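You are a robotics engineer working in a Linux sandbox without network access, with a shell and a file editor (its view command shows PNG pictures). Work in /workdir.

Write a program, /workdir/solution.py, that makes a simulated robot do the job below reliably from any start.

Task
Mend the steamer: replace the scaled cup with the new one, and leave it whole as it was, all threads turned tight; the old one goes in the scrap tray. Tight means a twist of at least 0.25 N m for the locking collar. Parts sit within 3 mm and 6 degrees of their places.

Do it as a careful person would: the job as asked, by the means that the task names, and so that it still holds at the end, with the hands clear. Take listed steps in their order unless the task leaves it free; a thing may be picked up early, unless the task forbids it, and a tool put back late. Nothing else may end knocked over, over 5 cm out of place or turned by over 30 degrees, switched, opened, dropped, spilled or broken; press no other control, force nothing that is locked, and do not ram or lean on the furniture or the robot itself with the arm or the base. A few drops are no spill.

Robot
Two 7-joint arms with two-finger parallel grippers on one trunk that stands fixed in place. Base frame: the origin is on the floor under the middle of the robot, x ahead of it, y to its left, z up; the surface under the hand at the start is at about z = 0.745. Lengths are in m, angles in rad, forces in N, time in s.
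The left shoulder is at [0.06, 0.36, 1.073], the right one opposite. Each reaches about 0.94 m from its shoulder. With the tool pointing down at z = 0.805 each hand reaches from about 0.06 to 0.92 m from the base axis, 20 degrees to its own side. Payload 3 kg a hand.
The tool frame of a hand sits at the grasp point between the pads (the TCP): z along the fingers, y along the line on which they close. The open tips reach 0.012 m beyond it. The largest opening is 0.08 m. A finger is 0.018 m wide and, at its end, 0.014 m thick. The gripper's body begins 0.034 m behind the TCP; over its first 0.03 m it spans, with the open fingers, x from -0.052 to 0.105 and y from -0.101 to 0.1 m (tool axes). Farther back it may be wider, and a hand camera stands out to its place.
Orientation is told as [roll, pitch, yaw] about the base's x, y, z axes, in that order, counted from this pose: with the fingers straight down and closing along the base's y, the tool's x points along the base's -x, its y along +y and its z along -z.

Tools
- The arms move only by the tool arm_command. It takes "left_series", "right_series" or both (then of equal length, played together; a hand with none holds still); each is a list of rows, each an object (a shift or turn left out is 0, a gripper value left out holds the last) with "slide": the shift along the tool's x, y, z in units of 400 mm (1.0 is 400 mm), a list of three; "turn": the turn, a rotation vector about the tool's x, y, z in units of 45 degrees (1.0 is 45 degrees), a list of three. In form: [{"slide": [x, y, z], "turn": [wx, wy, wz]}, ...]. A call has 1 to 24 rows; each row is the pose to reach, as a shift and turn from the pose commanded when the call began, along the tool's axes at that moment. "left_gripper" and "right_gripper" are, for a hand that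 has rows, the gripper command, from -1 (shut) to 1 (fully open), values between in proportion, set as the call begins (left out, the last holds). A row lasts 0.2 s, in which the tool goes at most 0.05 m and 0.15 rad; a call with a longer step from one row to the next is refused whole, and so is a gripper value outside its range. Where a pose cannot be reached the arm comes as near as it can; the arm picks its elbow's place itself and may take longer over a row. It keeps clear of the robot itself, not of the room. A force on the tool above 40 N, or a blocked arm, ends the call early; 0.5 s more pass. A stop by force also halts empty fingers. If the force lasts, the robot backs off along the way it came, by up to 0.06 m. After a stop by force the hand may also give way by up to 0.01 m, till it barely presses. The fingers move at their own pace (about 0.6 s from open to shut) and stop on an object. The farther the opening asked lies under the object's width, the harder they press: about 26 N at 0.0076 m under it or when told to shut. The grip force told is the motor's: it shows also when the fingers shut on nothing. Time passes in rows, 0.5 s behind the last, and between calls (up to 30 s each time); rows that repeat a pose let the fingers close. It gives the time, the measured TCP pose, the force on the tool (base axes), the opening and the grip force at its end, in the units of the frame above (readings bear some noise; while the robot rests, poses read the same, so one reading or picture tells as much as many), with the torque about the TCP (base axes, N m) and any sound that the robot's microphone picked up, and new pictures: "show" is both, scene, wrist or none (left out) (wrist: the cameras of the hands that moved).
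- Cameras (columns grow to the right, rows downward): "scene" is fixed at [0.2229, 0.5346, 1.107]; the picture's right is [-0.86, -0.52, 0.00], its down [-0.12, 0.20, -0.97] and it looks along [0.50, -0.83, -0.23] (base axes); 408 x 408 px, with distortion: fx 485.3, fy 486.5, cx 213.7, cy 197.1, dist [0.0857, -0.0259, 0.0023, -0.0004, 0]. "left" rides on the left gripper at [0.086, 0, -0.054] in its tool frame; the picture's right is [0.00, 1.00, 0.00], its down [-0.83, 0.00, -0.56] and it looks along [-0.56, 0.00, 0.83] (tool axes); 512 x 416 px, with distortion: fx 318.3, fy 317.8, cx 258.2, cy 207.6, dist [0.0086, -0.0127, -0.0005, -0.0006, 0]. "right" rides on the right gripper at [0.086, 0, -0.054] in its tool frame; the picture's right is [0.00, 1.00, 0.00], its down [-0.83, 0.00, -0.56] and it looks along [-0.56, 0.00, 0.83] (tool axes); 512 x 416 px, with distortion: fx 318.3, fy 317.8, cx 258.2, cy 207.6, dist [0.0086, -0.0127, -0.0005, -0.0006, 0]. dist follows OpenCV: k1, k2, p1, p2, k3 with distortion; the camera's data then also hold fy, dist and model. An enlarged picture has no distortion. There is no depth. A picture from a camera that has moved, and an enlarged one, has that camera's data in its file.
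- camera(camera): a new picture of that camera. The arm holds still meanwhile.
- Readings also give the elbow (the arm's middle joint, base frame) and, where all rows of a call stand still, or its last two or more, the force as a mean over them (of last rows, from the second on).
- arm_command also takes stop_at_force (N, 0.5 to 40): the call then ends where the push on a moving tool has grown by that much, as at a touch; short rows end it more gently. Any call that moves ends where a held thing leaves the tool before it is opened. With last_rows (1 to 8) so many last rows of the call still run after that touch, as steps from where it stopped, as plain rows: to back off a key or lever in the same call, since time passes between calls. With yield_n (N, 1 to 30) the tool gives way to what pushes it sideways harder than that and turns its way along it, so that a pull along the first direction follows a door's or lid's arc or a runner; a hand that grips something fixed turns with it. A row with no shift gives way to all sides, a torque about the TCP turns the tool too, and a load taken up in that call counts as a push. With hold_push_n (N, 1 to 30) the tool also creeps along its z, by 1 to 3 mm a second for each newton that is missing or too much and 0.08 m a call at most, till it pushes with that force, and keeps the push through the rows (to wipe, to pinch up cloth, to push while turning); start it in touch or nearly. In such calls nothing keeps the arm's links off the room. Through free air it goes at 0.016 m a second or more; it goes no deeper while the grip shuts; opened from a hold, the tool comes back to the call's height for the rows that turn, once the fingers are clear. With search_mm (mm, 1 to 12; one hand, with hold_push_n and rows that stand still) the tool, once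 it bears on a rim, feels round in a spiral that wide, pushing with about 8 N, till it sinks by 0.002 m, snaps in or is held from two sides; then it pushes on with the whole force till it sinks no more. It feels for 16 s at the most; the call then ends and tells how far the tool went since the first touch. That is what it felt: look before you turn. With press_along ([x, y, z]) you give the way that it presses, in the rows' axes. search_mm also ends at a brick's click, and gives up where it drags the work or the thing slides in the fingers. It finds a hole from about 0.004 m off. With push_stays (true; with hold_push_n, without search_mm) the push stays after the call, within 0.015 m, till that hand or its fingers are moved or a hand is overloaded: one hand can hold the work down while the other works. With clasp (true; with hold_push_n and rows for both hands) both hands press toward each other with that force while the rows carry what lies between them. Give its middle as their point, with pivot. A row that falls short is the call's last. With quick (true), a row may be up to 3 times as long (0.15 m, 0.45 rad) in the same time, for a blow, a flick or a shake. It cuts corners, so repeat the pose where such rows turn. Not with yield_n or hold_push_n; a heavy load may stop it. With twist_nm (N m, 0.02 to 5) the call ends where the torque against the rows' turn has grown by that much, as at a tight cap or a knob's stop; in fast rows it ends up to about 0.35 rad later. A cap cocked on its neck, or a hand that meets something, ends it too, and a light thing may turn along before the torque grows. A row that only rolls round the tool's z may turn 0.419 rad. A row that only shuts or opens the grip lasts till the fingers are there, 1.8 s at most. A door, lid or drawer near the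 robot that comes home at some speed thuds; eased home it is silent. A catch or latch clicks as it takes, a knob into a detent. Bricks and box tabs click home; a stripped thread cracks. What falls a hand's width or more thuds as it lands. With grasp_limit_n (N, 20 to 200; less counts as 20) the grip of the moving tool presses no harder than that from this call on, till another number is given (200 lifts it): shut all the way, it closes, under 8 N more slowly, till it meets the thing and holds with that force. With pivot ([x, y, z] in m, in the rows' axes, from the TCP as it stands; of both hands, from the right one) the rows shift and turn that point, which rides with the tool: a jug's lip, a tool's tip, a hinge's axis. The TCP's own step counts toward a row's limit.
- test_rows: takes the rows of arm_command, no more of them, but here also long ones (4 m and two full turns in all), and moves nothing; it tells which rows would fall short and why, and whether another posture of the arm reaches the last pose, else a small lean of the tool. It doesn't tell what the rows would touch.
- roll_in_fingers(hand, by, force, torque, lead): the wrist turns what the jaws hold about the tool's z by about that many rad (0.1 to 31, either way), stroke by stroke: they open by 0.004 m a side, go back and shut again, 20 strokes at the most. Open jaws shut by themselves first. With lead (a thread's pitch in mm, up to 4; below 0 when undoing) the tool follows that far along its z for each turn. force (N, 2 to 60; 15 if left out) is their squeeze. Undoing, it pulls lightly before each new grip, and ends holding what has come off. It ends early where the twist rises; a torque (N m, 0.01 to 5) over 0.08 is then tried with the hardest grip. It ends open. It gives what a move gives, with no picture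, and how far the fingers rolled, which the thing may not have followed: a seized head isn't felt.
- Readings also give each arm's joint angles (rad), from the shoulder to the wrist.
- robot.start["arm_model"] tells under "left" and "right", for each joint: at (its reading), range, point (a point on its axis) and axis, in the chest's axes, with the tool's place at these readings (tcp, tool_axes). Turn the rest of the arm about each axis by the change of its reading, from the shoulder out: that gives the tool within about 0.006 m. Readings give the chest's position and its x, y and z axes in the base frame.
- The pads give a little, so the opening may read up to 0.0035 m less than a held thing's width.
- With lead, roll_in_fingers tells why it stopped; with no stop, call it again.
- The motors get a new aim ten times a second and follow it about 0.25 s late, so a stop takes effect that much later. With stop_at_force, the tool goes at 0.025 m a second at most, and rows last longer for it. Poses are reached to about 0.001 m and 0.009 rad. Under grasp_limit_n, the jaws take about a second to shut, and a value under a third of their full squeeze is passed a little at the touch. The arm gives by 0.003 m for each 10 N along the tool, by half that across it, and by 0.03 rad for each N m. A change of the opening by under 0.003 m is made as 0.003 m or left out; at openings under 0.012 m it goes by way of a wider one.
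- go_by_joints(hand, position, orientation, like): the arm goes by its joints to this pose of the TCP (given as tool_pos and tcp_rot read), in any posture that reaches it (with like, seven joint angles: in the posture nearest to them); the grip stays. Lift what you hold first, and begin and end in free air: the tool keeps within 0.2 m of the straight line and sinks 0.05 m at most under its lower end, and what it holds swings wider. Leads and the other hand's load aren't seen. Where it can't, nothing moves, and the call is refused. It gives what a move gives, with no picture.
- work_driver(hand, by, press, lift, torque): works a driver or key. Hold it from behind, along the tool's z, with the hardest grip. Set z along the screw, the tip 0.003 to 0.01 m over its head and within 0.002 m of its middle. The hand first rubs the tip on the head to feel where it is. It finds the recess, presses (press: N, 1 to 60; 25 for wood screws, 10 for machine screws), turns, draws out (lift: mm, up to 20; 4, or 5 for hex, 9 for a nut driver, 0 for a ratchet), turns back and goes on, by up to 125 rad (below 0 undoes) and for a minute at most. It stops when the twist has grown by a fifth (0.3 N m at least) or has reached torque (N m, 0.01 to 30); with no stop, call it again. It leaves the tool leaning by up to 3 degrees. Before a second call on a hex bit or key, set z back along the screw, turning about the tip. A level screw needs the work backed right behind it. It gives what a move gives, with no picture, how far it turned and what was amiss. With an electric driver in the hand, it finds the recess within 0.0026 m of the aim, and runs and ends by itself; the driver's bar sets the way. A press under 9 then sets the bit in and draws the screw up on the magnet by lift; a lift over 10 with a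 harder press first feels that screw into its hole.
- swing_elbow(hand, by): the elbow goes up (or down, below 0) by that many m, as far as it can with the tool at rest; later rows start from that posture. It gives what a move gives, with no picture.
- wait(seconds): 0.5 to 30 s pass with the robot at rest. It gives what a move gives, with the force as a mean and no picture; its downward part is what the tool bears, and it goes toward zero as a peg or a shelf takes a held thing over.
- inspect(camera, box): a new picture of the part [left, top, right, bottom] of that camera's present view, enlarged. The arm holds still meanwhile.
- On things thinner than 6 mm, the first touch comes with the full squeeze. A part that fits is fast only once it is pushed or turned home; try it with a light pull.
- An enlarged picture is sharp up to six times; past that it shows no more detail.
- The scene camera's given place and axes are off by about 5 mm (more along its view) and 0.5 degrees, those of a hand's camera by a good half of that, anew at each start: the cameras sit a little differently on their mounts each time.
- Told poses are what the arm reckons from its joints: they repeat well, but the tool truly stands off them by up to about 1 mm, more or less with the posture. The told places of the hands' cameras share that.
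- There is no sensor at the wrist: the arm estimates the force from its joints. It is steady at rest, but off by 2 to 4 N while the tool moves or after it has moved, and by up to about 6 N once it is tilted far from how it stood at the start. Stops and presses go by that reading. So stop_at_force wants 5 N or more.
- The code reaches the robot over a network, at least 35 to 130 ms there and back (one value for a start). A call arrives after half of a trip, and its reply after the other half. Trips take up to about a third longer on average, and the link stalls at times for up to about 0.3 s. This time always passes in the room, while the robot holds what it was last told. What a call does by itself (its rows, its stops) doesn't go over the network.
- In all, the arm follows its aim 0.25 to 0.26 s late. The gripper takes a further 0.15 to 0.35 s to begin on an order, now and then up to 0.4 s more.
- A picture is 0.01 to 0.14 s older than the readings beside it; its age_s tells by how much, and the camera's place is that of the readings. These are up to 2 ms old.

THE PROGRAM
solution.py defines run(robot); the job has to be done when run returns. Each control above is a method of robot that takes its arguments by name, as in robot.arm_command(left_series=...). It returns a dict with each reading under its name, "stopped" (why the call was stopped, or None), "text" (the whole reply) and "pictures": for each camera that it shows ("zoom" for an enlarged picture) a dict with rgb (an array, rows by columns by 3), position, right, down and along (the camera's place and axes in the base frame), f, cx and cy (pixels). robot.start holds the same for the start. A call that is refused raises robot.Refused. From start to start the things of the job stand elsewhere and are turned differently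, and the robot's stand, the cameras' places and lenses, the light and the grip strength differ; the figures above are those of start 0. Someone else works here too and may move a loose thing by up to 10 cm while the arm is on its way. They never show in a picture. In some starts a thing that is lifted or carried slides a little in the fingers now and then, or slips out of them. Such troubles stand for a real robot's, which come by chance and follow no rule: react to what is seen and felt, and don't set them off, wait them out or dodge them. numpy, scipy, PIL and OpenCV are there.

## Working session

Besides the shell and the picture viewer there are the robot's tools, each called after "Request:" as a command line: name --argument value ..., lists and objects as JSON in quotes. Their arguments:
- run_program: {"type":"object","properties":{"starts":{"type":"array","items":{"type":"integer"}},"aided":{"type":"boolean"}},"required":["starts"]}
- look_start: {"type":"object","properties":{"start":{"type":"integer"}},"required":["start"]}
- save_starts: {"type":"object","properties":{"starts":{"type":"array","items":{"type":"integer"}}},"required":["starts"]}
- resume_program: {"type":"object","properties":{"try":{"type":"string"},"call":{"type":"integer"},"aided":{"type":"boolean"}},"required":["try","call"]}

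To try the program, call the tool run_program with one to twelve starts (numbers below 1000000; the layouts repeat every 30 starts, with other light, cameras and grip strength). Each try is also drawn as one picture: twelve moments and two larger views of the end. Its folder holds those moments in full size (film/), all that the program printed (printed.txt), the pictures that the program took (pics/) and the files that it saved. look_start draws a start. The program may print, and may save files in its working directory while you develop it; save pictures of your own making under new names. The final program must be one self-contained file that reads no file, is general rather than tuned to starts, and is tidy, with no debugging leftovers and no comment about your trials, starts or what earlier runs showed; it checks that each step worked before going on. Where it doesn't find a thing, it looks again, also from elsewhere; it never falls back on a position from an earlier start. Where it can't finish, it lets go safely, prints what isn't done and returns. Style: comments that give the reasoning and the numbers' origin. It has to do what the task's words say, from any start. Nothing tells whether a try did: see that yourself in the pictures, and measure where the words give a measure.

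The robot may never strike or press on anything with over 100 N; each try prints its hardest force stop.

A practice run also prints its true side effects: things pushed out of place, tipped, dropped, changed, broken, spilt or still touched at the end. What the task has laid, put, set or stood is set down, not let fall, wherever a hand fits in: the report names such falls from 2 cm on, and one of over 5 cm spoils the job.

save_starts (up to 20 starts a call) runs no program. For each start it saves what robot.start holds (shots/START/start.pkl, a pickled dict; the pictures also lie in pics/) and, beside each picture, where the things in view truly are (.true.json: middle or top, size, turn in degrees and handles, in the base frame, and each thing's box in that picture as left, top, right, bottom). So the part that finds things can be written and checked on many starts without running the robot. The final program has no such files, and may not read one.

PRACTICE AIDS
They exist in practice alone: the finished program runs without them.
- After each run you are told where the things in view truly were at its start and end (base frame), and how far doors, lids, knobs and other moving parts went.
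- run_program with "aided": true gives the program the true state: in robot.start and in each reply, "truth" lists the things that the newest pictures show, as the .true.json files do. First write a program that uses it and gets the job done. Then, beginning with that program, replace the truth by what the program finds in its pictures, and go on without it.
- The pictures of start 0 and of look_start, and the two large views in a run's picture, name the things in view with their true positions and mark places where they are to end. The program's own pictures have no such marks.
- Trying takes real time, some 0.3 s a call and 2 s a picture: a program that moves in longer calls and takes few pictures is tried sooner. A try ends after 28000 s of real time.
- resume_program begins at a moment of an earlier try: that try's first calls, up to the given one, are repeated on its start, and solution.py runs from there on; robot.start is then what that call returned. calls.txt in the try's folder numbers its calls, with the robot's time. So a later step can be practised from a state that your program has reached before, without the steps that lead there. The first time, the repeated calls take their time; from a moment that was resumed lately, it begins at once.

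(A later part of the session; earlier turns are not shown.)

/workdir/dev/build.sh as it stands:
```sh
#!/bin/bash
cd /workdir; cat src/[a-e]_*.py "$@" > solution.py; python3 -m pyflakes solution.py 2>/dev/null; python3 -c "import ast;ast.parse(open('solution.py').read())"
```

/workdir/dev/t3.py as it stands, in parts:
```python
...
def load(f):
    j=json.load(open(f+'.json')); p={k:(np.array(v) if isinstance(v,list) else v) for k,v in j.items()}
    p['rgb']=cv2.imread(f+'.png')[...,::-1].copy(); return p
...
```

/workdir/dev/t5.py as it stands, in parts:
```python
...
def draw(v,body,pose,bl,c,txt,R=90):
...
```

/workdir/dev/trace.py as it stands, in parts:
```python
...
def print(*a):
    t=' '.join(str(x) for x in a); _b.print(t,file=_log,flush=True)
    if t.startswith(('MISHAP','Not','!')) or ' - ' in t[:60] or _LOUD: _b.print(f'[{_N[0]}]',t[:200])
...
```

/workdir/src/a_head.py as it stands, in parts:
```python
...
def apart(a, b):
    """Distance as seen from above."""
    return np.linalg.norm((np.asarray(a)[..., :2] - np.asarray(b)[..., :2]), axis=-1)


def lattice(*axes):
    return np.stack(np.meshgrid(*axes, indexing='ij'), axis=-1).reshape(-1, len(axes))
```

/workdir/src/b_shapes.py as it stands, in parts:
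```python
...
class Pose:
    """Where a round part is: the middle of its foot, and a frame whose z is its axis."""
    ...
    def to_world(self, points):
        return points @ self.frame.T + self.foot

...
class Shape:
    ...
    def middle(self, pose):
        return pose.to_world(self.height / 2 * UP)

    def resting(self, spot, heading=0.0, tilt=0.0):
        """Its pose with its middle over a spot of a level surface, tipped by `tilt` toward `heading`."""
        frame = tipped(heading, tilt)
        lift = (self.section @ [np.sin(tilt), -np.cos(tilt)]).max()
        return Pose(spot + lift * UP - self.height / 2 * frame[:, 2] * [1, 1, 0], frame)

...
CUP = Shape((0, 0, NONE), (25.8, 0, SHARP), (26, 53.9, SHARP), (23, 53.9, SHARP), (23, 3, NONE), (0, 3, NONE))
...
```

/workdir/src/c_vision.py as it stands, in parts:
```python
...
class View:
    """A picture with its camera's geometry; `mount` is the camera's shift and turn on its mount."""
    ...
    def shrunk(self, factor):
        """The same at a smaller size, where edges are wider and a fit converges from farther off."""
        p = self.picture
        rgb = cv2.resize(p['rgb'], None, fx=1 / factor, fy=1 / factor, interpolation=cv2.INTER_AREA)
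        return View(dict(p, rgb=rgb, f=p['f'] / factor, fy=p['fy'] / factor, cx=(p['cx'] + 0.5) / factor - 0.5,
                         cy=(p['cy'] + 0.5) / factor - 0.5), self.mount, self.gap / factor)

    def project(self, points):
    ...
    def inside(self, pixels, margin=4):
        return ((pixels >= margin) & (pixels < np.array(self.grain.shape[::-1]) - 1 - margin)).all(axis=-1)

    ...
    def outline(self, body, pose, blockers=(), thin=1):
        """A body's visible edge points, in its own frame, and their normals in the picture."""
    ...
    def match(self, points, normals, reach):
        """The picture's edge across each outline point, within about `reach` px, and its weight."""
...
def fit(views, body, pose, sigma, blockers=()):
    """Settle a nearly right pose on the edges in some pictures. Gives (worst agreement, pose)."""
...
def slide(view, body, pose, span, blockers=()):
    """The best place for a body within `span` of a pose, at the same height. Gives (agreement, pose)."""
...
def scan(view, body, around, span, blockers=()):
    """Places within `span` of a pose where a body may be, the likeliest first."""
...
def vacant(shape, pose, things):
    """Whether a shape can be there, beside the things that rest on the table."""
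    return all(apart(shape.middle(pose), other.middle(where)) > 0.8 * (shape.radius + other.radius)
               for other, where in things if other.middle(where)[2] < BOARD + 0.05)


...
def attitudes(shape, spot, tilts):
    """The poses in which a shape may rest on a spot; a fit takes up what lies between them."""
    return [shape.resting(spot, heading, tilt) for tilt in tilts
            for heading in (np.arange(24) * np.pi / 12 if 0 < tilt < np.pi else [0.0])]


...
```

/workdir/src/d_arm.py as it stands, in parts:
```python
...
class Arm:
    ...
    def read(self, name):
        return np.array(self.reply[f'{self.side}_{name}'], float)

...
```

```bash
cd /workdir; cat dev/mont.py dev/t3.py dev/t4.py dev/t5.py dev/drop.py; ls runs/040_start9/pics/*.png | sed 's/.*\///' | tr '\n' ' '; grep -n "" runs/040_start9/calls.txt | sed -n '305,335p' | cut -c1-120
```

```text
import sys,cv2,numpy as np
# mont.py out cols files... ; a file name ending in @r is turned by 180 degrees
out,cols=sys.argv[1],int(sys.argv[2]); ims=[]
for f in sys.argv[3:]:
    r=f.endswith('@r'); f=f[:-2] if r else f
    im=cv2.imread(f); im=cv2.resize(im,(512,416))
    if r: im=im[::-1,::-1].copy()
    cv2.putText(im,f.split('/')[-1][:-4],(4,14),0,0.5,(0,255,255),1); ims.append(im)
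while len(ims)%cols: ims.append(np.zeros_like(ims[0]))
cv2.imwrite(out,np.vstack([np.hstack(ims[i:i+cols]) for i in range(0,len(ims),cols)]))
import sys,json,time,numpy as np,cv2
sys.path.insert(0,'/workdir')
import solution as S
def load(f):
    j=json.load(open(f+'.json')); p={k:(np.array(v) if isinstance(v,list) else v) for k,v in j.items()}
    p['rgb']=cv2.imread(f+'.png')[...,::-1].copy(); return p
if __name__=='__main__':
    d='/workdir/runs/031_start15/pics/'
    print(list(load(d+'144_right').keys()))
    base=S.Pose([0.761,-0.089,S.BOARD]); bl=[(S.BASE,base)]
    for n in ('144','147','149','154','156'):
        try: v=S.View(load(d+n+'_right'),np.zeros(6))
        except Exception as e: print(n,e); continue
        t=time.time()
        hits=[h for st in S.attitudes(S.CUP,np.array([0.7225,-0.215,S.BOARD]),(0,np.pi/2,np.pi)) for h in S.scan(v,[(S.CUP,0.)],st,0.2 if v.eye[2]>1.1 else 0.04,bl)[:3]]
        hits.sort(key=lambda h:-h[0])
        print(n,v.eye.round(2),'%.1fs'%(time.time()-t))
        for sc,p in hits[:6]:
            f=S.fit([v],[(S.CUP,0.)],p,S.LYING,bl)
            print('   %.2f'%sc,S.CUP.middle(p).round(3),np.degrees([p.tilt,p.heading]).round(),'-> %.2f'%f[0],S.CUP.middle(f[1]).round(3),np.degrees(f[1].heading).round(),len(v.outline([(S.CUP,0.)],f[1],bl)[0]))
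import sys; sys.path.insert(0,'/workdir/dev')
from t3 import *
import glob
def panel(d,n,mid,h,tilt=np.pi/2,R=130,mount=np.array([1.8,0,-0.8,0.5,1.9,-1.9])*1e-3,shape=S.CUP,draw=True):
    p=load(d+n); v=S.View(p,mount)
    st=shape.resting(np.array(mid),np.radians(h),tilt)
    st=S.slide(v,[(shape,0.)],st,0.01)[1]
    sc,pose=S.fit([v],[(shape,0.)],st,S.LYING)
    pts,nr=v.outline([(shape,0.)],pose)
    px=v.project(pose.to_world(pts))
    c=v.project(shape.middle(pose)).astype(int)
    x0,y0=max(c[0]-R,0),max(c[1]-R,0)
    im=p['rgb'][y0:y0+2*R,x0:x0+2*R].copy(); k=360/(2*R)
    im=cv2.resize(im,None,fx=k,fy=k,interpolation=cv2.INTER_CUBIC)
    if draw:
      for q in px: cv2.circle(im,tuple(((q-[x0,y0]+0.5)*k).astype(int)),1,(255,0,0),-1)
    o=np.zeros((360,360,3),np.uint8); o[:im.shape[0],:im.shape[1]]=im[:360,:360]
    cv2.putText(o,f'{n} h{h} {sc:.2f} n{len(pts)}',(5,15),0,0.5,(0,0,255),1)
    return o
if __name__=='__main__':
    d='/workdir/runs/035_start15/pics/'
    f=sorted(x.split('/')[-1][:-4] for x in glob.glob(d+'*right.png'))
    print(f)
    a=[panel(d,f[5],[0.725,-0.186,S.BOARD],h,R=100,draw=dr) for h,dr in((73,0),(73,1),(-107,1))]
    b=[panel(d,f[8],[0.536,0.18,S.TABLE],h,R=100,draw=dr) for h,dr in((120,0),(120,1),(-60,1))]
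    cv2.imwrite('dev/m.png',np.vstack([np.hstack(a),np.hstack(b)])[...,::-1])
import sys; sys.path.insert(0,'/workdir/dev')
from t3 import *
import pickle,glob
def draw(v,body,pose,bl,c,txt,R=90):
    x0,y0=max(c[0]-R,0),max(c[1]-R,0)
    im=v.picture['rgb'][y0:y0+2*R,x0:x0+2*R].copy(); k=360/(2*R)
    im=cv2.resize(im,None,fx=k,fy=k,interpolation=cv2.INTER_CUBIC)
    n=0
    if pose:
        pts,_=v.outline(body,pose,bl); n=len(pts)
        for q in v.project(pose.to_world(pts)): cv2.circle(im,tuple(((q-[x0,y0]+0.5)*k).astype(int)),1,(255,0,0),-1)
    o=np.zeros((360,360,3),np.uint8); o[:im.shape[0],:im.shape[1]]=im[:360,:360]
    cv2.putText(o,txt+f' n{n}',(5,15),0,0.5,(0,0,255),1); return o
if __name__=='__main__':
  st=pickle.load(open('/workdir/runs/037_start9/states.pkl','rb'))
  mount=np.array([float(x) for x in [l for l in open('/workdir/runs/037_start9/trace.txt') if '   calibrate' in l][0].split('[')[1].split(']')[0].split()])*1e-3
  base=S.Pose([0.7106,0.0103,0.7532]); bl=[(S.BASE,base)]; body=[(S.CUP,0.)]
  rows=[]
  for n in ('163','202'):
    v=S.View(load('/workdir/runs/037_start9/pics/'+n+'_right'),mount)
    c=v.project(base.raised(0.08).foot).astype(int)
    s0,p0=S.likeliest(v,body,[base.raised(0.045)],0.003,S.FREE,bl)
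    starts=[S.Pose(base.raised(h).foot,S.turn(hd*S.UP)@S.turn([0,t,0])) for t,hd,h in S.lattice([0.15,0.35],np.arange(8)*np.pi/4,0.085+np.array([-0.004,0.002]))]
    starts+=[base.raised(h) for h in np.arange(0.045,0.088,0.003)]
    s1,p1=S.likeliest(v,body,starts,0.012,S.FREE,bl)
    rows.append(np.hstack([draw(v,body,None,bl,c,n),draw(v,body,p0,bl,c,'%.2f'%s0),draw(v,body,p1,bl,c,'%.2f'%s1)]))
  cv2.imwrite('dev/m.png',np.vstack(rows)[...,::-1])

ATTEMPTS=9
_move=Arm.move
def _move2(s,place,frame=None,pace=0.04,**k):
    job=_JOB[0]
    while s.load and s.load.name=='new cup' and _DROPS and _DROPS[0][0]=='scaled cup': _DROPS.pop(0)
    if s.load and _DROPS and s.load.name==_DROPS[0][0] and s.load_pose().tilt<0.8:
        f=s.load_pose().foot
        r0,r1=apart(f,job.base.foot),apart(place-s.place+f,job.base.foot); R=_DROPS[0][1]
        if min(r0,r1)<R<max(r0,r1):
            _DROPS.pop(0); print('! drop at',R)
            _move(s,s.place+(place-s.place)*(R-r0)/(r1-r0),None,pace)
            s.set_fingers(0.066)
    return _move(s,place,frame,pace,**k)
Arm.move=_move2
130_right.png 132_right.png 134_right.png 137_right.png 139_right.png 141_right.png 143_right.png 145_right.png 150_right.png 154_right.png 163_right.png 165_right.png 168_right.png 170_right.png 173_right.png 175_right.png 178_right.png 182_right.png 192_right.png 201_right.png 203_right.png 208_right.png 217_right.png 225_right.png 229_right.png 238_right.png 245_left.png 249_left.png 262_left.png 264_left.png 267_left.png 272_left.png 274_left.png 276_left.png 282_left.png 284_left.png 286_left.png 292_left.png 294_left.png 296_left.png 302_left.png 304_left.png 306_left.png 310_left.png 315_left.png 318_left.png 320_left.png 322_left.png 324_left.png 327_left.png 329_left.png 337_left.png 339_left.png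 341_left.png 347_left.png 349_left.png 351_left.png 353_left.png 356_left.png 359_left.png 361_left.png 363_left.png 365_left.png 367_left.png 369_left.png 372_left.png 375_left.png 377_left.png 305:305 543.0 s arm_command
306:306 543.0 s camera
307:307 549.6 s arm_command
308:308 549.6 s camera
309:309 552.0 s arm_command
310:310 553.0 s arm_command
311:311 553.0 s camera
312:312 565.6 s arm_command
313:313 565.7 s camera
314:314 568.8 s arm_command
315:315 568.8 s camera
316:316 573.9 s arm_command
317:317 573.9 s camera
318:318 580.1 s arm_command
319:319 580.1 s camera
320:320 585.1 s arm_command
321:321 585.1 s camera
322:322 590.2 s arm_command
323:323 590.2 s camera
324:324 596.1 s arm_command
325:325 596.1 s camera
326:326 610.8 s arm_command
327:327 611.7 s arm_command
328:328 611.8 s camera
329:329 615.0 s arm_command
330:330 615.0 s camera
331:331 616.9 s arm_command
332:332 617.8 s arm_command
333:333 618.6 s arm_command
```

```bash
cd /workdir; P=runs/040_start9/pics; ls $P/3[0-9][0-9]_left.png | tr '\n' ' '; python3 dev/mont.py dev/m.png 3 $P/349_left.png@r $P/356_left.png@r $P/359_left.png@r $P/361_left.png@r $P/363_left.png@r $P/365_left.png@r
```

```text
runs/040_start9/pics/302_left.png runs/040_start9/pics/304_left.png runs/040_start9/pics/306_left.png runs/040_start9/pics/310_left.png runs/040_start9/pics/315_left.png runs/040_start9/pics/318_left.png runs/040_start9/pics/320_left.png runs/040_start9/pics/322_left.png runs/040_start9/pics/324_left.png runs/040_start9/pics/327_left.png runs/040_start9/pics/329_left.png runs/040_start9/pics/337_left.png runs/040_start9/pics/339_left.png runs/040_start9/pics/341_left.png runs/040_start9/pics/347_left.png runs/040_start9/pics/349_left.png runs/040_start9/pics/351_left.png runs/040_start9/pics/353_left.png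 runs/040_start9/pics/356_left.png runs/040_start9/pics/359_left.png runs/040_start9/pics/361_left.png runs/040_start9/pics/363_left.png runs/040_start9/pics/365_left.png runs/040_start9/pics/367_left.png runs/040_start9/pics/369_left.png runs/040_start9/pics/372_left.png runs/040_start9/pics/375_left.png runs/040_start9/pics/377_left.png 
```

View /workdir/dev/m.png

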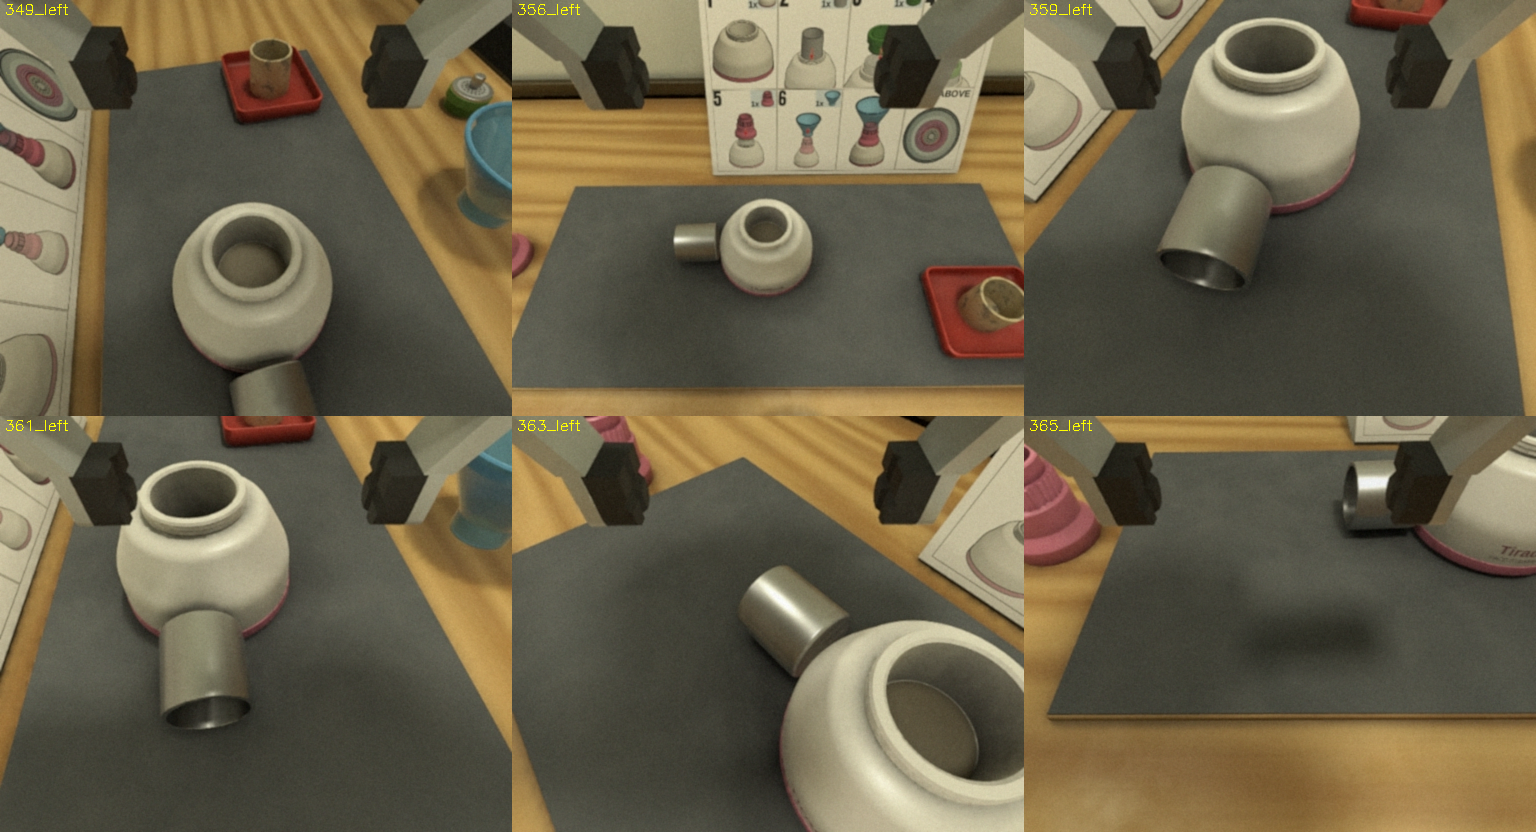

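```bash
cd /workdir; dev/build.sh; grep "   calibrate" runs/040_start9/trace.txt; cat > dev/t6.py <<'E'
import sys; sys.path.insert(0,'/workdir/dev')
from t5 import *
L=[l for l in open('/workdir/runs/040_start9/trace.txt') if '   calibrate' in l]
mount=np.array([float(x) for x in L[-1].split('[')[1].split(']')[0].split()])*1e-3
base=S.Pose([0.711,0.0092,0.754]); bl=[(S.BASE,base)]; body=[(S.CUP,0.)]
rows=[]
for n in ('356','359','361','363'):
    v=S.View(load('/workdir/runs/040_start9/pics/'+n+'_left'),mount)
    p=S.CUP.resting(np.array([0.716,0.103,S.BOARD]),np.radians(93),np.pi/2)
    c=v.project(S.CUP.middle(p)).astype(int)
    sc,q=S.fit([v],body,p,S.LYING,bl)
    sc2,q2=S.fit([v],body,p,S.FREE,bl)
    print(n,sc,S.CUP.middle(q),np.degrees(q.heading),sc2,S.CUP.middle(q2),np.degrees([q2.tilt,q2.heading]))
    rows.append(np.vstack([draw(v,body,None,bl,c,n),draw(v,body,q,bl,c,'%.2f'%sc)]))
cv2.imwrite('dev/m.png',np.hstack(rows)[...,::-1])
E
python3 dev/t6.py
```

```text
       calibrate 0.87 [0.6 1.0 0.6 3.9 -5.0 -1.3] [0.7105 0.0107 0.7522]
356 0.27717414187764805 [0.71630522 0.10252343 0.77954484] 96.74387711130001 0.3544766877167917 [0.72026334 0.10275508 0.78260041] [86.53475216 94.63289747]
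359 0.38183121646023 [0.7173276  0.10189701 0.77949597] 91.13523242674363 0.3864095309874781 [0.71737471 0.10186691 0.77954125] [90.13680832 91.29347565]
361 0.4750700246176351 [0.71684572 0.10044909 0.77944524] 91.71678517988573 0.47777677249880485 [0.71678724 0.10045441 0.77968426] [90.26229385 91.70702071]
363 0.25667736616120307 [0.71687881 0.10183735 0.78052068] 91.97591778100423 0.3073169467187022 [0.71478048 0.10141286 0.78433395] [86.59176322 94.38538313]
```

View /workdir/dev/m.png

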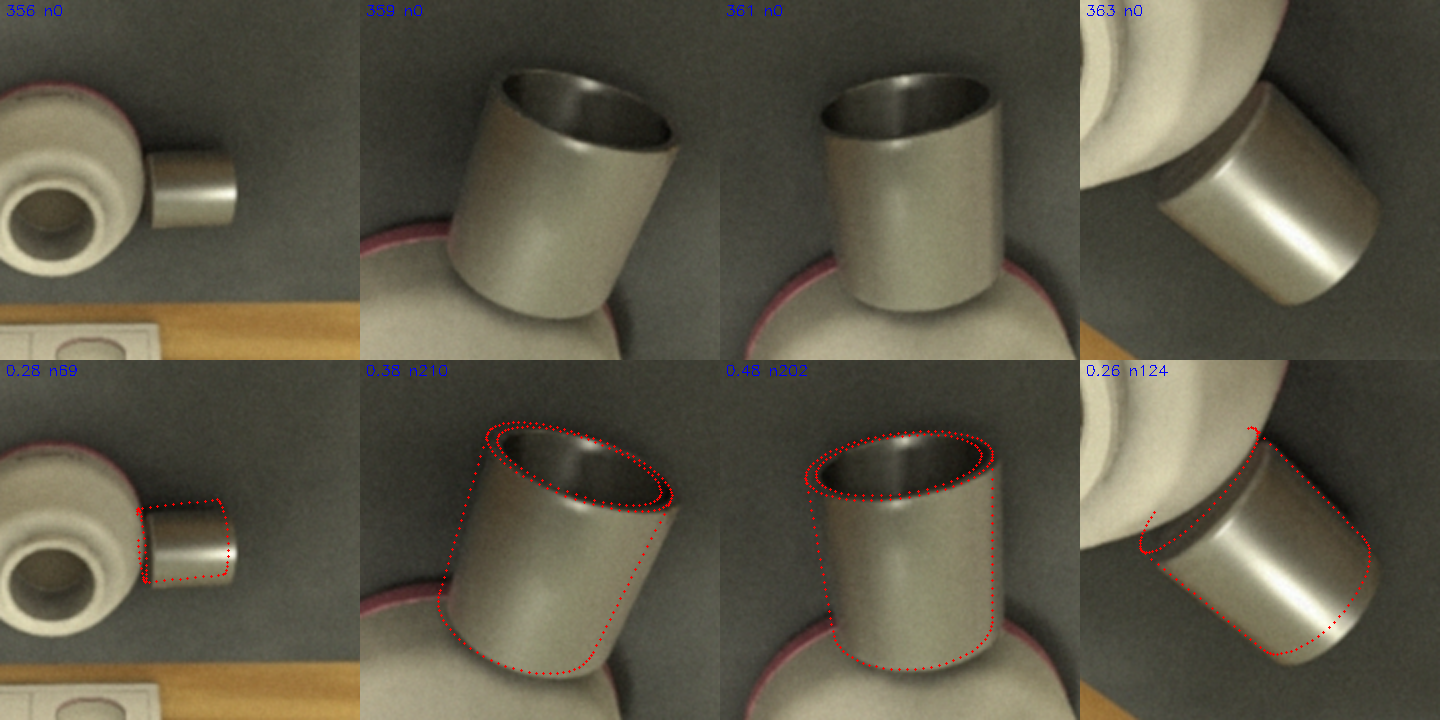

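```bash
cd /workdir; cat > dev/t6.py <<'E'
import sys; sys.path.insert(0,'/workdir/dev')
from t5 import *
L=[l for l in open('/workdir/runs/040_start9/trace.txt') if '   calibrate' in l]
mount=np.array([float(x) for x in L[-1].split('[')[1].split(']')[0].split()])*1e-3
base=S.Pose([0.711,0.0092,0.754]); bl=[(S.BASE,base)]; body=[(S.CUP,0.)]
rows=[]
for n in ('356','359','361','363'):
    v=S.View(load('/workdir/runs/040_start9/pics/'+n+'_left'),mount); h=v.shrunk(2)
    p=S.CUP.resting(np.array([0.716,0.103,S.BOARD]),np.radians(93),np.pi/2)
    c=v.project(S.CUP.middle(p)).astype(int)
    s0,p0=S.slide(h,body,p,0.02,bl)
    s1,p1=S.fit([h],body,p0,S.LYING,bl)
    sc,q=S.fit([v],body,p1,S.LYING,bl)
    print(n,'%.2f %.2f %.2f'%(s0,s1,sc),S.CUP.middle(p0).round(4),S.CUP.middle(q).round(4),np.degrees(q.heading).round(), S.fit([v],[(S.BASE,0.)],base,S.STANDING)[0])
    rows.append(np.vstack([draw(v,body,p0,bl,c,n),draw(v,body,q,bl,c,'%.2f'%sc)]))
cv2.imwrite('dev/m.png',np.hstack(rows)[...,::-1])
E
python3 dev/t6.py; grep -n "#213" -A 56 runs/040_start9/trace.txt | awk '{print $3,$4,$5,$6}' | sort -r | head -8
```

```text
356 0.48 0.50 0.55 [0.728  0.107  0.7795] [0.7219 0.1075 0.7796] 94.0 0.8674341945373257
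359 0.63 0.66 0.64 [0.7215 0.1012 0.7795] [0.7203 0.1022 0.781 ] 94.0 0.37335612675582974
361 0.63 0.66 0.58 [0.7196 0.1012 0.7795] [0.7192 0.1003 0.7804] 94.0 0.444042685645218
363 0.56 0.56 0.59 [0.7178 0.1066 0.7795] [0.7165 0.1074 0.781 ] 91.0 0.6500882754034101
left look_at<perched<see_part new=[0.716 0.103
left look_at<perched<see_part new=[0.716 0.103
left look_at<close_look<see_part new=[0.716 0.103
l _move2<go<travel [0.6872 0.1050
l _move2<go<travel [0.6806 0.0885
0.31 [0.7097 0.0762 0.7798]
0.29 [0.6809 0.1025 0.7792]
0.26 [0.7293 0.0809 0.7797]
```

View /workdir/dev/m.png

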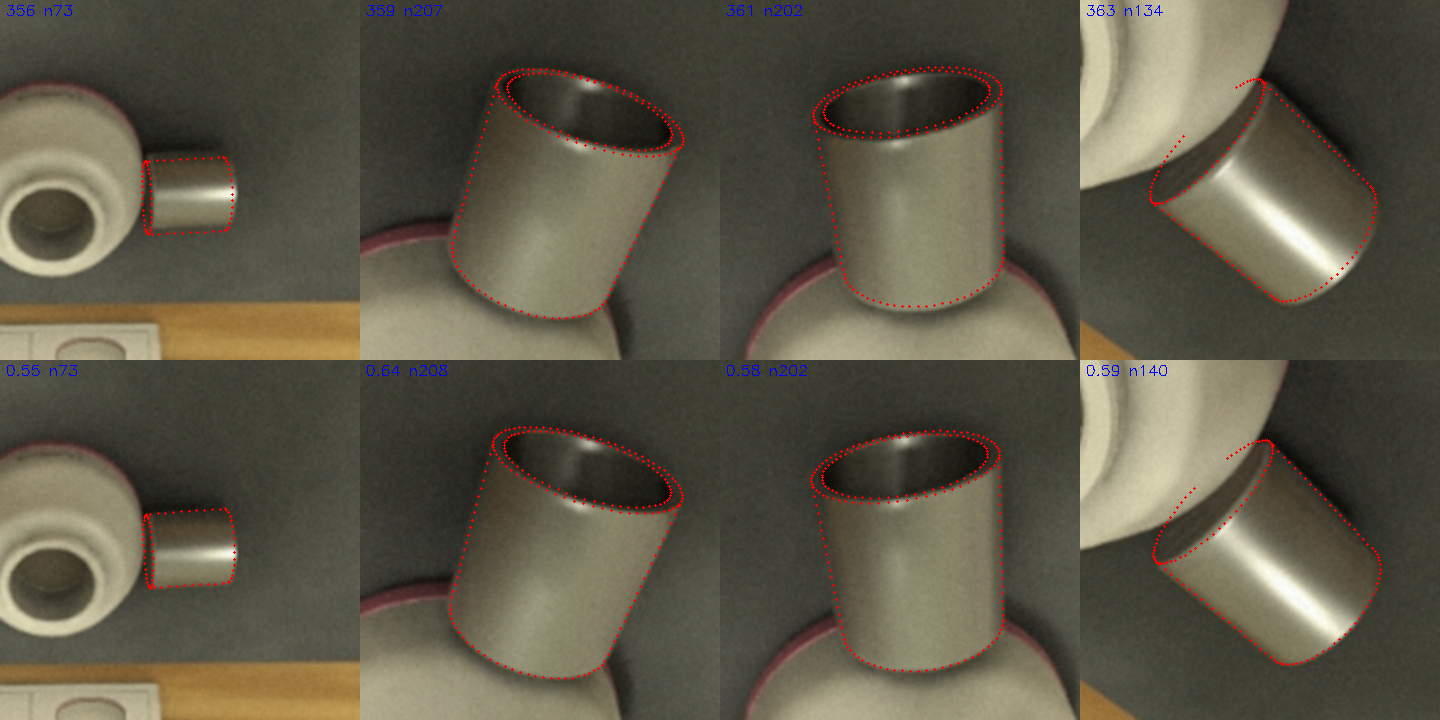

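```bash
cd /workdir; cat > dev/t6.py <<'E'
import sys; sys.path.insert(0,'/workdir/dev')
from t5 import *
st=pickle.load(open('/workdir/runs/040_start9/states.pkl','rb')); s=st[max(st)][2]
mount=s['arms'][0][0]; print(mount*1e3)
base=S.Pose([0.711,0.0092,0.754]); bl=[(S.BASE,base)]; body=[(S.CUP,0.)]
rows=[]
for n in ('356','359','361','363'):
    v=S.View(load('/workdir/runs/040_start9/pics/'+n+'_left'),mount); h=v.shrunk(2)
    p=S.CUP.resting(np.array([0.716,0.103,S.BOARD]),np.radians(93),np.pi/2)
    c=v.project(S.CUP.middle(p)).astype(int)
    s0,p0=S.slide(h,body,p,0.02,bl)
    s1,p1=S.fit([h],body,p0,S.LYING,bl)
    sc,q=S.fit([v],body,p1,S.LYING,bl)
    print(n,'%.2f %.2f %.2f'%(s0,s1,sc),S.CUP.middle(p0).round(4),S.CUP.middle(q).round(4),np.degrees(q.heading).round(), S.fit([v],[(S.BASE,0.)],base,S.STANDING)[0])
    if n=='359':
      for mid in ([0.713,0.097],[0.716,0.103],[0.70,0.09]):
        hits=[S.fit([h],body,S.slide(h,body,a,0.02,bl)[1],S.LYING,bl) for a in S.attitudes(S.CUP,np.r_[mid,S.BOARD],(np.pi/2,))]
        print(mid,[(round(a,2),int(np.degrees(b.heading))) for a,b in hits if a>0.25])
    if n=='356':
        hits=[hit for a in S.attitudes(S.CUP,np.r_[0.711,0.01,S.BOARD],(0,np.pi/2,np.pi)) for hit in S.scan(v,body,a,0.2,bl)[:4]]
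        for a,b in sorted(hits,key=lambda h:-h[0])[:8]: print('   %.2f'%a,S.CUP.middle(b).round(3),np.degrees([b.tilt,b.heading]).round(),S.vacant(S.CUP,b,bl))
E
python3 dev/t6.py
```

```text
[-1.56207056  0.02694921  2.40017554 -4.8419308  -2.08291564 -4.15360089]
356 0.48 0.53 0.52 [0.72   0.103  0.7795] [0.7167 0.1034 0.7796] 94.0 0.881297054566927
   0.58 [0.687 0.036 0.78 ] [ 90. 120.] False
   0.57 [0.687 0.096 0.78 ] [ 90. -75.] True
   0.56 [0.687 0.036 0.78 ] [ 90. -60.] False
   0.55 [0.567 0.224 0.78 ] [ 90. 180.] True
   0.55 [0.567 0.166 0.78 ] [ 90. 180.] True
   0.54 [ 0.567 -0.063  0.78 ] [ 90. 180.] True
   0.54 [ 0.689 -0.018  0.78 ] [  90. -120.] False
   0.53 [0.566 0.146 0.78 ] [ 90. 180.] True
359 0.66 0.68 0.64 [0.716  0.103  0.7795] [0.7171 0.1028 0.7787] 93.0 0.7614617674236016
[0.713, 0.097] [(np.float64(0.27), 1), (np.float64(0.68), 92), (np.float64(0.27), 102), (np.float64(0.29), -178), (np.float64(0.7), -87), (np.float64(0.69), -87), (np.float64(0.26), -30)]
[0.716, 0.103] [(np.float64(0.27), 1), (np.float64(0.68), 92), (np.float64(0.67), 93), (np.float64(0.26), 164), (np.float64(0.29), -179), (np.float64(0.7), -87), (np.float64(0.67), -86), (np.float64(0.26), -30)]
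[0.7, 0.09] [(np.float64(0.28), 1), (np.float64(0.68), 92), (np.float64(0.47), 97), (np.float64(0.25), 155), (np.float64(0.28), -179), (np.float64(0.38), -97), (np.float64(0.7), -87), (np.float64(0.42), -82), (np.float64(0.27), -30), (np.float64(0.29), -18)]
361 0.63 0.65 0.59 [0.716  0.103  0.7795] [0.7166 0.1025 0.7785] 93.0 0.7393325149933949
363 0.60 0.58 0.58 [0.7178 0.103  0.7795] [0.7162 0.1026 0.7808] 93.0 0.9102133237148428
```

```bash
cd /workdir; grep -c "overviews<guesses" runs/0[34]*/trace.txt 2>/dev/null | grep -v ":0"; grep -h "overviews<guesses" runs/0[34]*/trace.txt | cut -c1-170; cat runs/040_start9/pics/356_left.json | tr -d '\n ' | cut -c1-600; ls runs/040_start9/pics | grep -v "png\|[tl].json" | head
```

```text
runs/031_start15/trace.txt:6
runs/032_start5/trace.txt:1
runs/035_start15/trace.txt:6
runs/039_start9/trace.txt:1
runs/040_start9/trace.txt:4
#124 pic right overviews<guesses<seek new=[0.684 0.191 0.781]y-165 basket=[0.779 -0.549 0.759]y-125 collar=[0.378 0.180 0.781]y-57 hood=[0.527 -0.028 0.789]y-73 sca=[0.72
#131 pic right overviews<guesses<seek new=[0.684 0.191 0.781]y-165 basket=[0.779 -0.549 0.759]y-125 collar=[0.378 0.180 0.781]y-57 hood=[0.527 -0.028 0.789]y-73 sca=[0.72
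#163 pic right overviews<guesses<seek new=[0.684 0.191 0.781]y-165 collar=[0.378 0.180 0.781]y-57 hood=[0.527 -0.028 0.789]y-73 sca=[0.725 -0.186 0.780]90y-16 base=[0.761
#167 pic right overviews<guesses<seek new=[0.684 0.191 0.781]y-165 collar=[0.378 0.180 0.781]y-57 hood=[0.527 -0.028 0.789]y-73 sca=[0.725 -0.186 0.780]90y-16 base=[0.761
#171 pic right overviews<guesses<seek new=[0.684 0.191 0.781]y-165 basket=[0.779 -0.549 0.759]y-125 collar=[0.378 0.180 0.781]y-57 hood=[0.527 -0.028 0.789]y-73 sca=[0.72
#177 pic right overviews<guesses<seek new=[0.684 0.191 0.781]y-165 basket=[0.779 -0.549 0.759]y-125 collar=[0.378 0.180 0.781]y-57 hood=[0.527 -0.028 0.789]y-73 sca=[0.72
#152 pic left overviews<guesses<seek new=[0.765 0.202 0.781]y-56 basket=[0.490 0.180 0.759]y-75 collar=[0.790 -0.501 0.781]y-137 hood=[0.459 0.016 0.789]y-71 sca=[0.627 -
#6 pic right overviews<guesses<seek new=[0.684 0.191 0.781]y-165 basket=[0.779 -0.549 0.759]y-125 collar=[0.378 0.180 0.781]y-57 hood=[0.527 -0.028 0.789]y-73 sca=[0.725 
#31 pic right overviews<guesses<seek new=[0.684 0.191 0.781]y-165 collar=[0.378 0.180 0.781]y-57 hood=[0.527 -0.028 0.789]y-73 sca=[0.536 0.180 0.771]90y30
#46 pic right overviews<guesses<seek new=[0.684 0.191 0.781]y-165 collar=[0.378 0.180 0.781]y-57 hood=[0.527 -0.028 0.789]y-73 sca=[0.536 0.180 0.771]90y30
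#60 pic right overviews<guesses<seek new=[0.684 0.191 0.781]y-165 collar=[0.378 0.180 0.781]y-57 hood=[0.527 -0.028 0.789]y-73 sca=[0.536 0.180 0.771]90y30
#76 pic right overviews<guesses<seek new=[0.684 0.191 0.781]y-165 collar=[0.378 0.180 0.781]y-57 hood=[0.527 -0.028 0.789]y-73 sca=[0.536 0.180 0.771]90y30
#83 pic right overviews<guesses<seek new=[0.684 0.191 0.781]y-165 collar=[0.378 0.180 0.781]y-57 hood=[0.527 -0.028 0.789]y-73 sca=[0.536 0.180 0.771]90y30
#59 pic right overviews<guesses<seek new=[0.714 0.179 0.781]y0 basket=[0.380 -0.178 0.759]y-133 collar=[0.709 0.390 0.781]y26 hood=[0.449 -0.028 0.789]y-108 sca=[0.659 -0
#44 pic right overviews<guesses<see_part new=[0.714 0.179 0.781]y0 basket=[0.380 -0.178 0.759]y-133 collar=[0.709 0.390 0.781]y26 hood=[0.449 -0.028 0.789]y-108 sca=[0.65
#181 pic left overviews<guesses<see_part new=[0.716 0.103 0.780]90y3 collar=[0.709 0.390 0.781]y26 hood=[0.449 -0.028 0.789]y-108 sca=[0.625 -0.262 0.785]y29 base=[0.711 
#211 pic left overviews<guesses<see_part new=[0.716 0.103 0.780]90y3 collar=[0.709 0.390 0.781]y26 hood=[0.449 -0.028 0.789]y-108 sca=[0.625 -0.262 0.785]y29 base=[0.711 
#225 pic left overviews<guesses<see_part new=[0.716 0.103 0.780]90y3 collar=[0.709 0.390 0.781]y26 hood=[0.449 -0.028 0.789]y-108 sca=[0.625 -0.262 0.785]y29 base=[0.711 
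{"position":[0.507,0.0104,1.1744],"right":[0.002,1.0,0.0028],"down":[0.8254,-0.0032,0.5646],"along":[0.5646,0.0012,-0.8254],"f":318.3,"cx":258.2,"cy":207.6,"fy":317.8,"dist":[0.0086,-0.0127,-0.0005,-0.0006,0],"model":"radial","age_s":0.088}
```

```bash
cd /workdir; cat > dev/t7.py <<'E'
import sys; sys.path.insert(0,'/workdir/dev')
from t5 import *
import re
def cases():
    out=[]
    for run,off,who in (('031_start15',0,'sca'),('032_start5',0,'sca'),('035_start15',None,'sca'),('039_start9',100,'sca'),('040_start9',100,'new')):
        d='/workdir/runs/'+run
        L=open(d+'/trace.txt').read().split('\n')
        pics=sorted(glob.glob(d+'/pics/*.png'),key=lambda f:int(f.split('/')[-1].split('_')[0]))
        pl=[l for l in L if re.match(r'#\d+ pic',l)]
        pics=[p for p in pics if not p.split('/')[-1].startswith('000')][-len(pl):]
        for l,p in zip(pl,pics):
            if 'overviews<guesses' not in l: continue
            T={m[0]:(np.array([float(x) for x in m[1].split()]),m[2],float(m[3])) for m in re.findall(r'(\w+)=\[([^]]*)\](\d*)y(-?\d+)',l)}
            w=who if who in T and T[who][1] else 'sca'
            if w not in T: continue
            bl=[]
            for k,sh in (('base',S.BASE),('collar',S.COLLAR),('hood',S.HOOD),('basket',S.BASKET),('new',S.CUP),('sca',S.CUP)):
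                if k in T and k!=w: bl.append((sh,S.Pose(np.r_[T[k][0][:2],S.BOARD if k in('base','new','sca') else S.TABLE])))
            out.append((run,p[:-4],T[w],bl,w))
    return out
if __name__=='__main__':
    ims=[]
    for run,p,t,bl,w in cases():
        v=S.View(load(p),np.zeros(6)); c=v.project(t[0]).astype(int)
        print(run,p.split('/')[-1],w,t,c)
        ims.append(cv2.resize(draw(v,None,None,bl,np.clip(c,60,[452,356]),p.split('/')[-1],R=60),(240,240)))
    while len(ims)%6: ims.append(ims[0]*0)
    cv2.imwrite('dev/m.png',np.vstack([np.hstack(ims[i:i+6]) for i in range(0,len(ims),6)])[...,::-1])
E
python3 dev/t7.py
```

```text
031_start15 149_right sca (array([ 0.725, -0.186,  0.78 ]), '90', -16.0) [278 171]
031_start15 157_right sca (array([ 0.725, -0.186,  0.78 ]), '90', -16.0) [211 207]
031_start15 192_right sca (array([ 0.725, -0.186,  0.78 ]), '90', -16.0) [165 160]
031_start15 197_right sca (array([ 0.725, -0.186,  0.78 ]), '90', -16.0) [111 221]
031_start15 201_right sca (array([ 0.725, -0.186,  0.78 ]), '90', -16.0) [222 254]
031_start15 208_right sca (array([ 0.725, -0.186,  0.78 ]), '90', -16.0) [186 301]
032_start5 181_left sca (array([ 0.627, -0.312,  0.785]), '', -110.0) [-139  125]
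035_start15 149_right sca (array([ 0.725, -0.186,  0.78 ]), '90', -16.0) [278 173]
035_start15 177_right sca (array([0.536, 0.18 , 0.771]), '90', 30.0) [307 162]
035_start15 194_right sca (array([0.536, 0.18 , 0.771]), '90', 30.0) [305 162]
035_start15 210_right sca (array([0.536, 0.18 , 0.771]), '90', 30.0) [308 163]
035_start15 228_right sca (array([0.536, 0.18 , 0.771]), '90', 30.0) [306 162]
035_start15 236_right sca (array([0.536, 0.18 , 0.771]), '90', 30.0) [302 180]
039_start9 192_right sca (array([ 0.659, -0.126,  0.781]), '180', 49.0) [164 133]
040_start9 175_right sca (array([ 0.658, -0.128,  0.781]), '180', 50.0) [175 142]
040_start9 324_left new (array([0.716, 0.103, 0.78 ]), '90', 3.0) [324 170]
040_start9 356_left new (array([0.716, 0.103, 0.78 ]), '90', 3.0) [324 171]
040_start9 372_left new (array([0.716, 0.103, 0.78 ]), '90', 3.0) [365 215]
```

View /workdir/dev/m.png

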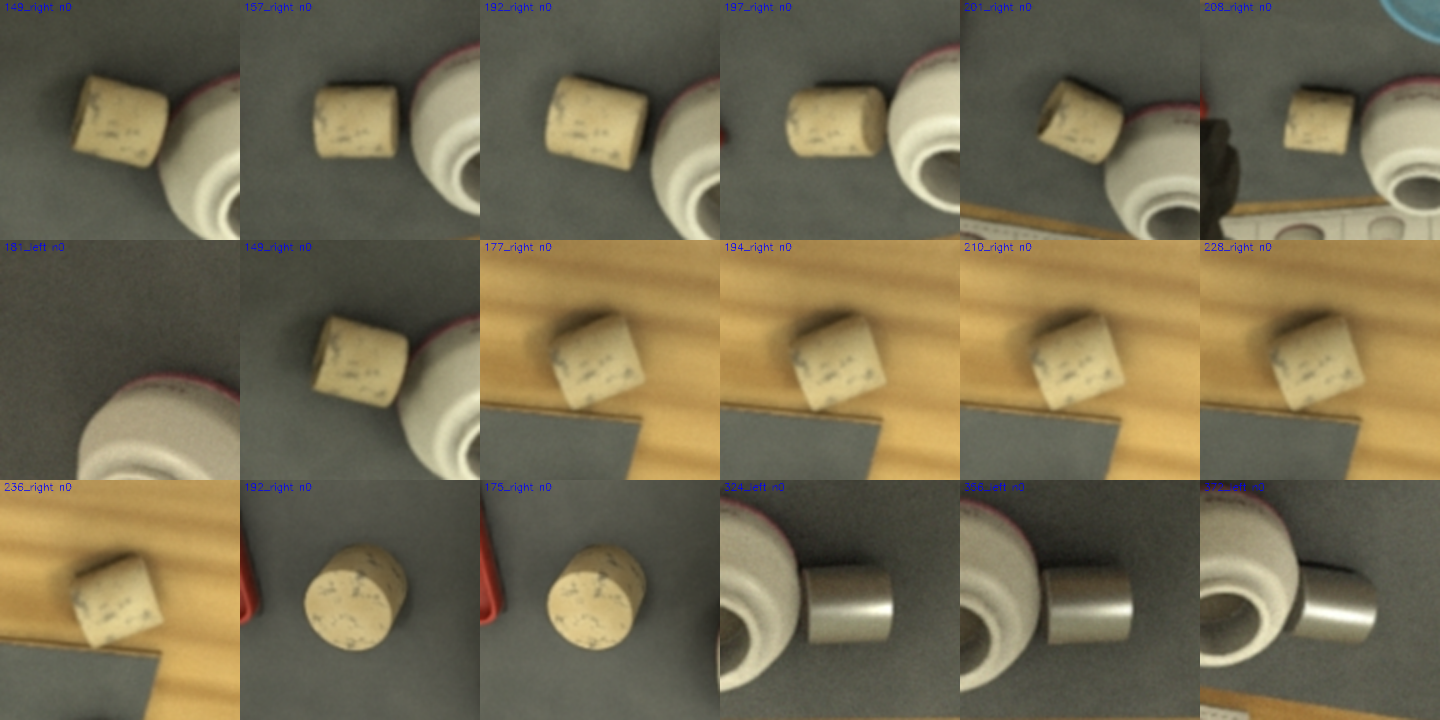

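```bash
cd /workdir; cat > dev/t8.py <<'E'
import sys; sys.path.insert(0,'/workdir/dev')
from t7 import *
from multiprocessing import Pool
body=[(S.CUP,0.)]
def pointwise(v,points,normals):
    (rows, cols), pixels = v.grain.shape, v.project(points)
    u, w = np.round(np.moveaxis(pixels, -1, 0)).astype(int)
    grain = v.grain[np.clip(w, 0, rows - 1), np.clip(u, 0, cols - 1)] * v.inside(pixels, 0)
    return (grain * (normals[..., 0] - 1j * normals[..., 1]) ** 2).real
def one(c):
    run,p,t,bl,w=c
    if run.startswith('032'): return ''
    v0=S.View(load(p),np.zeros(6)); out=f'{run[:3]} {p.split("/")[-1]:10}'
    for k in (1,2):
      v=v0 if k==1 else v0.shrunk(2)
      hits={m:[] for m in ('mean','sect','low3','min')}
      base=[q for sh,q in bl if sh is S.BASE]; c0=base[0].foot if base else t[0]
      for a in S.attitudes(S.CUP,np.r_[c0[:2],S.BOARD],(0,np.pi/2,np.pi)):
        steps=0.04*np.arange(-7,8)
        for sh in S.lattice(steps,steps,[0.]):
            pose=S.Pose(a.foot+sh,a.frame)
            if not v.inside(v.project(pose.foot)) or pose.foot[0]>c0[0]+0.13: continue
            pts,nr=v.outline(body,pose,bl,thin=2)
            if len(pts)<S.FEW: continue
            n=int(0.02*v.picture['f']/np.linalg.norm(pose.foot-v.eye)/1.5)+1
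            st=np.linspace(-.02,.02,2*n+1); shifts=S.lattice(st,st,[0.])
            g=pointwise(v,pose.to_world(pts)+shifts[:,None],nr)
            d=v.project(pose.to_world(pts))-v.project(S.CUP.middle(pose)); sec=((np.arctan2(d[:,1],d[:,0])+np.pi)/(2*np.pi)*6).astype(int)%6
            M=(sec[:,None]==np.arange(6))*1.; sm=g@M/np.maximum(M.sum(0),2); so=np.sort(sm,1)
            for m,s in (('mean',g.mean(1)),('sect',sm.mean(1)),('low3',so[:,:3].mean(1)),('min',so[:,:4].mean(1))):
                hits[m].append((s.max(),S.Pose(pose.foot+shifts[s.argmax()],pose.frame)))
      for m,h in hits.items():
        tried=[]; rank=None; tr=0; fa=0
        for s,q in sorted(h,key=lambda x:-x[0])[:400]:
            if S.vacant(S.CUP,q,bl+tried):
                tried.append((S.CUP,q))
                if S.apart(S.CUP.middle(q),t[0])<0.018: rank=len(tried); tr=s
                elif not fa: fa=s
                if rank and fa: break
        out+=f' | {m}{k} {rank or 99:2} {tr:.2f}/{fa:.2f}'
    return out
if __name__=='__main__':
    for o in Pool(4).imap(one,cases()): print(o)
E
nproc; time OMP_NUM_THREADS=1 python3 dev/t8.py
```

```text
2
031 149_right  | mean1  1 0.76/0.44 | sect1  1 0.84/0.39 | low31  1 0.73/0.30 | min1  1 0.78/0.32 | mean2  1 0.76/0.47 | sect2  1 0.84/0.43 | low32  1 0.74/0.35 | min2  1 0.79/0.37
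031 157_right  | mean1  1 0.76/0.50 | sect1  1 0.83/0.38 | low31  1 0.72/0.27 | min1  1 0.77/0.31 | mean2  1 0.73/0.50 | sect2  1 0.82/0.46 | low32  1 0.71/0.38 | min2  1 0.74/0.40
031 192_right  | mean1  1 0.79/0.46 | sect1  1 0.86/0.38 | low31  1 0.77/0.11 | min1  1 0.81/0.19 | mean2  1 0.75/0.50 | sect2  1 0.84/0.40 | low32  1 0.73/0.16 | min2  1 0.78/0.24
031 197_right  | mean1  1 0.74/0.51 | sect1  1 0.83/0.46 | low31  1 0.69/0.20 | min1  1 0.75/0.29 | mean2  1 0.67/0.57 | sect2  1 0.80/0.43 | low32  1 0.62/0.20 | min2  1 0.70/0.26
031 201_right  | mean1  1 0.69/0.57 | sect1  1 0.74/0.52 | low31  1 0.58/0.35 | min1  1 0.65/0.41 | mean2  1 0.66/0.65 | sect2  1 0.70/0.53 | low32  1 0.54/0.38 | min2  1 0.61/0.42
031 208_right  | mean1  1 0.77/0.62 | sect1  1 0.80/0.55 | low31  1 0.68/0.42 | min1  1 0.72/0.45 | mean2  1 0.70/0.65 | sect2  1 0.74/0.62 | low32  1 0.59/0.49 | min2  1 0.63/0.52

035 149_right  | mean1  1 0.75/0.46 | sect1  1 0.84/0.39 | low31  1 0.72/0.25 | min1  1 0.78/0.26 | mean2  1 0.76/0.49 | sect2  1 0.82/0.40 | low32  1 0.71/0.33 | min2  1 0.76/0.35
035 177_right  | mean1  2 0.57/0.65 | sect1  1 0.58/0.40 | low31  1 0.48/0.17 | min1  1 0.52/0.24 | mean2  2 0.61/0.63 | sect2  1 0.62/0.42 | low32  1 0.53/0.18 | min2  1 0.55/0.26
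035 194_right  | mean1  1 0.62/0.53 | sect1  1 0.62/0.42 | low31  1 0.50/0.17 | min1  1 0.54/0.26 | mean2  1 0.65/0.53 | sect2  1 0.65/0.43 | low32  1 0.51/0.19 | min2  1 0.57/0.27
035 210_right  | mean1  2 0.61/0.66 | sect1  1 0.62/0.42 | low31  1 0.51/0.18 | min1  1 0.54/0.26 | mean2  2 0.62/0.68 | sect2  1 0.62/0.43 | low32  1 0.55/0.18 | min2  1 0.57/0.26
035 228_right  | mean1  2 0.60/0.65 | sect1  1 0.60/0.41 | low31  1 0.49/0.17 | min1  1 0.53/0.25 | mean2  2 0.62/0.67 | sect2  1 0.62/0.42 | low32  1 0.50/0.19 | min2  1 0.53/0.27
035 236_right  | mean1  2 0.60/0.63 | sect1  1 0.59/0.44 | low31 99 0.00/0.45 | min1  1 0.49/0.26 | mean2  2 0.64/0.65 | sect2  1 0.65/0.46 | low32  1 0.58/0.22 | min2  1 0.61/0.30
039 192_right  | mean1  1 0.90/0.49 | sect1  1 0.90/0.37 | low31  1 0.84/0.27 | min1  1 0.87/0.30 | mean2  1 0.92/0.53 | sect2  1 0.92/0.38 | low32  1 0.88/0.25 | min2  1 0.89/0.28
040 175_right  | mean1  1 0.90/0.50 | sect1  1 0.90/0.38 | low31  1 0.84/0.20 | min1  1 0.87/0.23 | mean2  1 0.91/0.65 | sect2  1 0.92/0.43 | low32  1 0.88/0.29 | min2  1 0.89/0.33
040 324_left   | mean1  1 0.62/0.55 | sect1  1 0.63/0.43 | low31  1 0.42/0.24 | min1  1 0.50/0.28 | mean2  1 0.67/0.64 | sect2  1 0.57/0.51 | low32  1 0.37/0.33 | min2  1 0.43/0.39
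040 356_left   | mean1  1 0.62/0.53 | sect1  1 0.57/0.43 | low31  1 0.39/0.23 | min1  1 0.45/0.27 | mean2  1 0.67/0.62 | sect2  1 0.57/0.46 | low32  1 0.41/0.32 | min2  1 0.47/0.38
040 372_left   | mean1  4 0.47/0.50 | sect1  1 0.62/0.48 | low31  1 0.44/0.22 | min1  1 0.50/0.26 | mean2 10 0.48/0.54 | sect2  1 0.64/0.44 | low32  1 0.42/0.29 | min2  1 0.51/0.31
real	3m19.243s
user	6m3.728s
sys	0m0.760s
```

```bash
cd /workdir; python3 - <<'E'
import json,glob,numpy as np
for d in sorted(glob.glob('shots/*'),key=lambda d:int(d.split('/')[-1]))[:30]:
    T={}
    for f in glob.glob(d+'/**/*.true.json',recursive=True):
        j=json.load(open(f)); j=j if isinstance(j,list) else j.get('things',j)
        for t in j:
            if isinstance(t,dict): T[t['name']]=t
    b=[t for n,t in T.items() if 'base' in n]
    if not b or 'leaflet' not in T: continue
    S=np.array(b[0]['centre']); l=T['leaflet']; g=T.get('grey work board')
    key='centre' if 'centre' in l else 'top'
    print(d,S[:2],(np.array(l[key])-S*[1,1,0]).round(3),l.get('size'),l.get('yaw'), g and (np.array(g.get('centre',g.get('top')))-S*[1,1,0]).round(3), g and g.get('size'), g and g.get('yaw'))
E
```

```text
shots/12 [0.66 0.01] [ 0.255 -0.1    0.878] [0.42, 0.193, 0.265] -89.0 [-0.02  -0.02   0.749] [0.68, 0.3, 0.009] -90.0
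```

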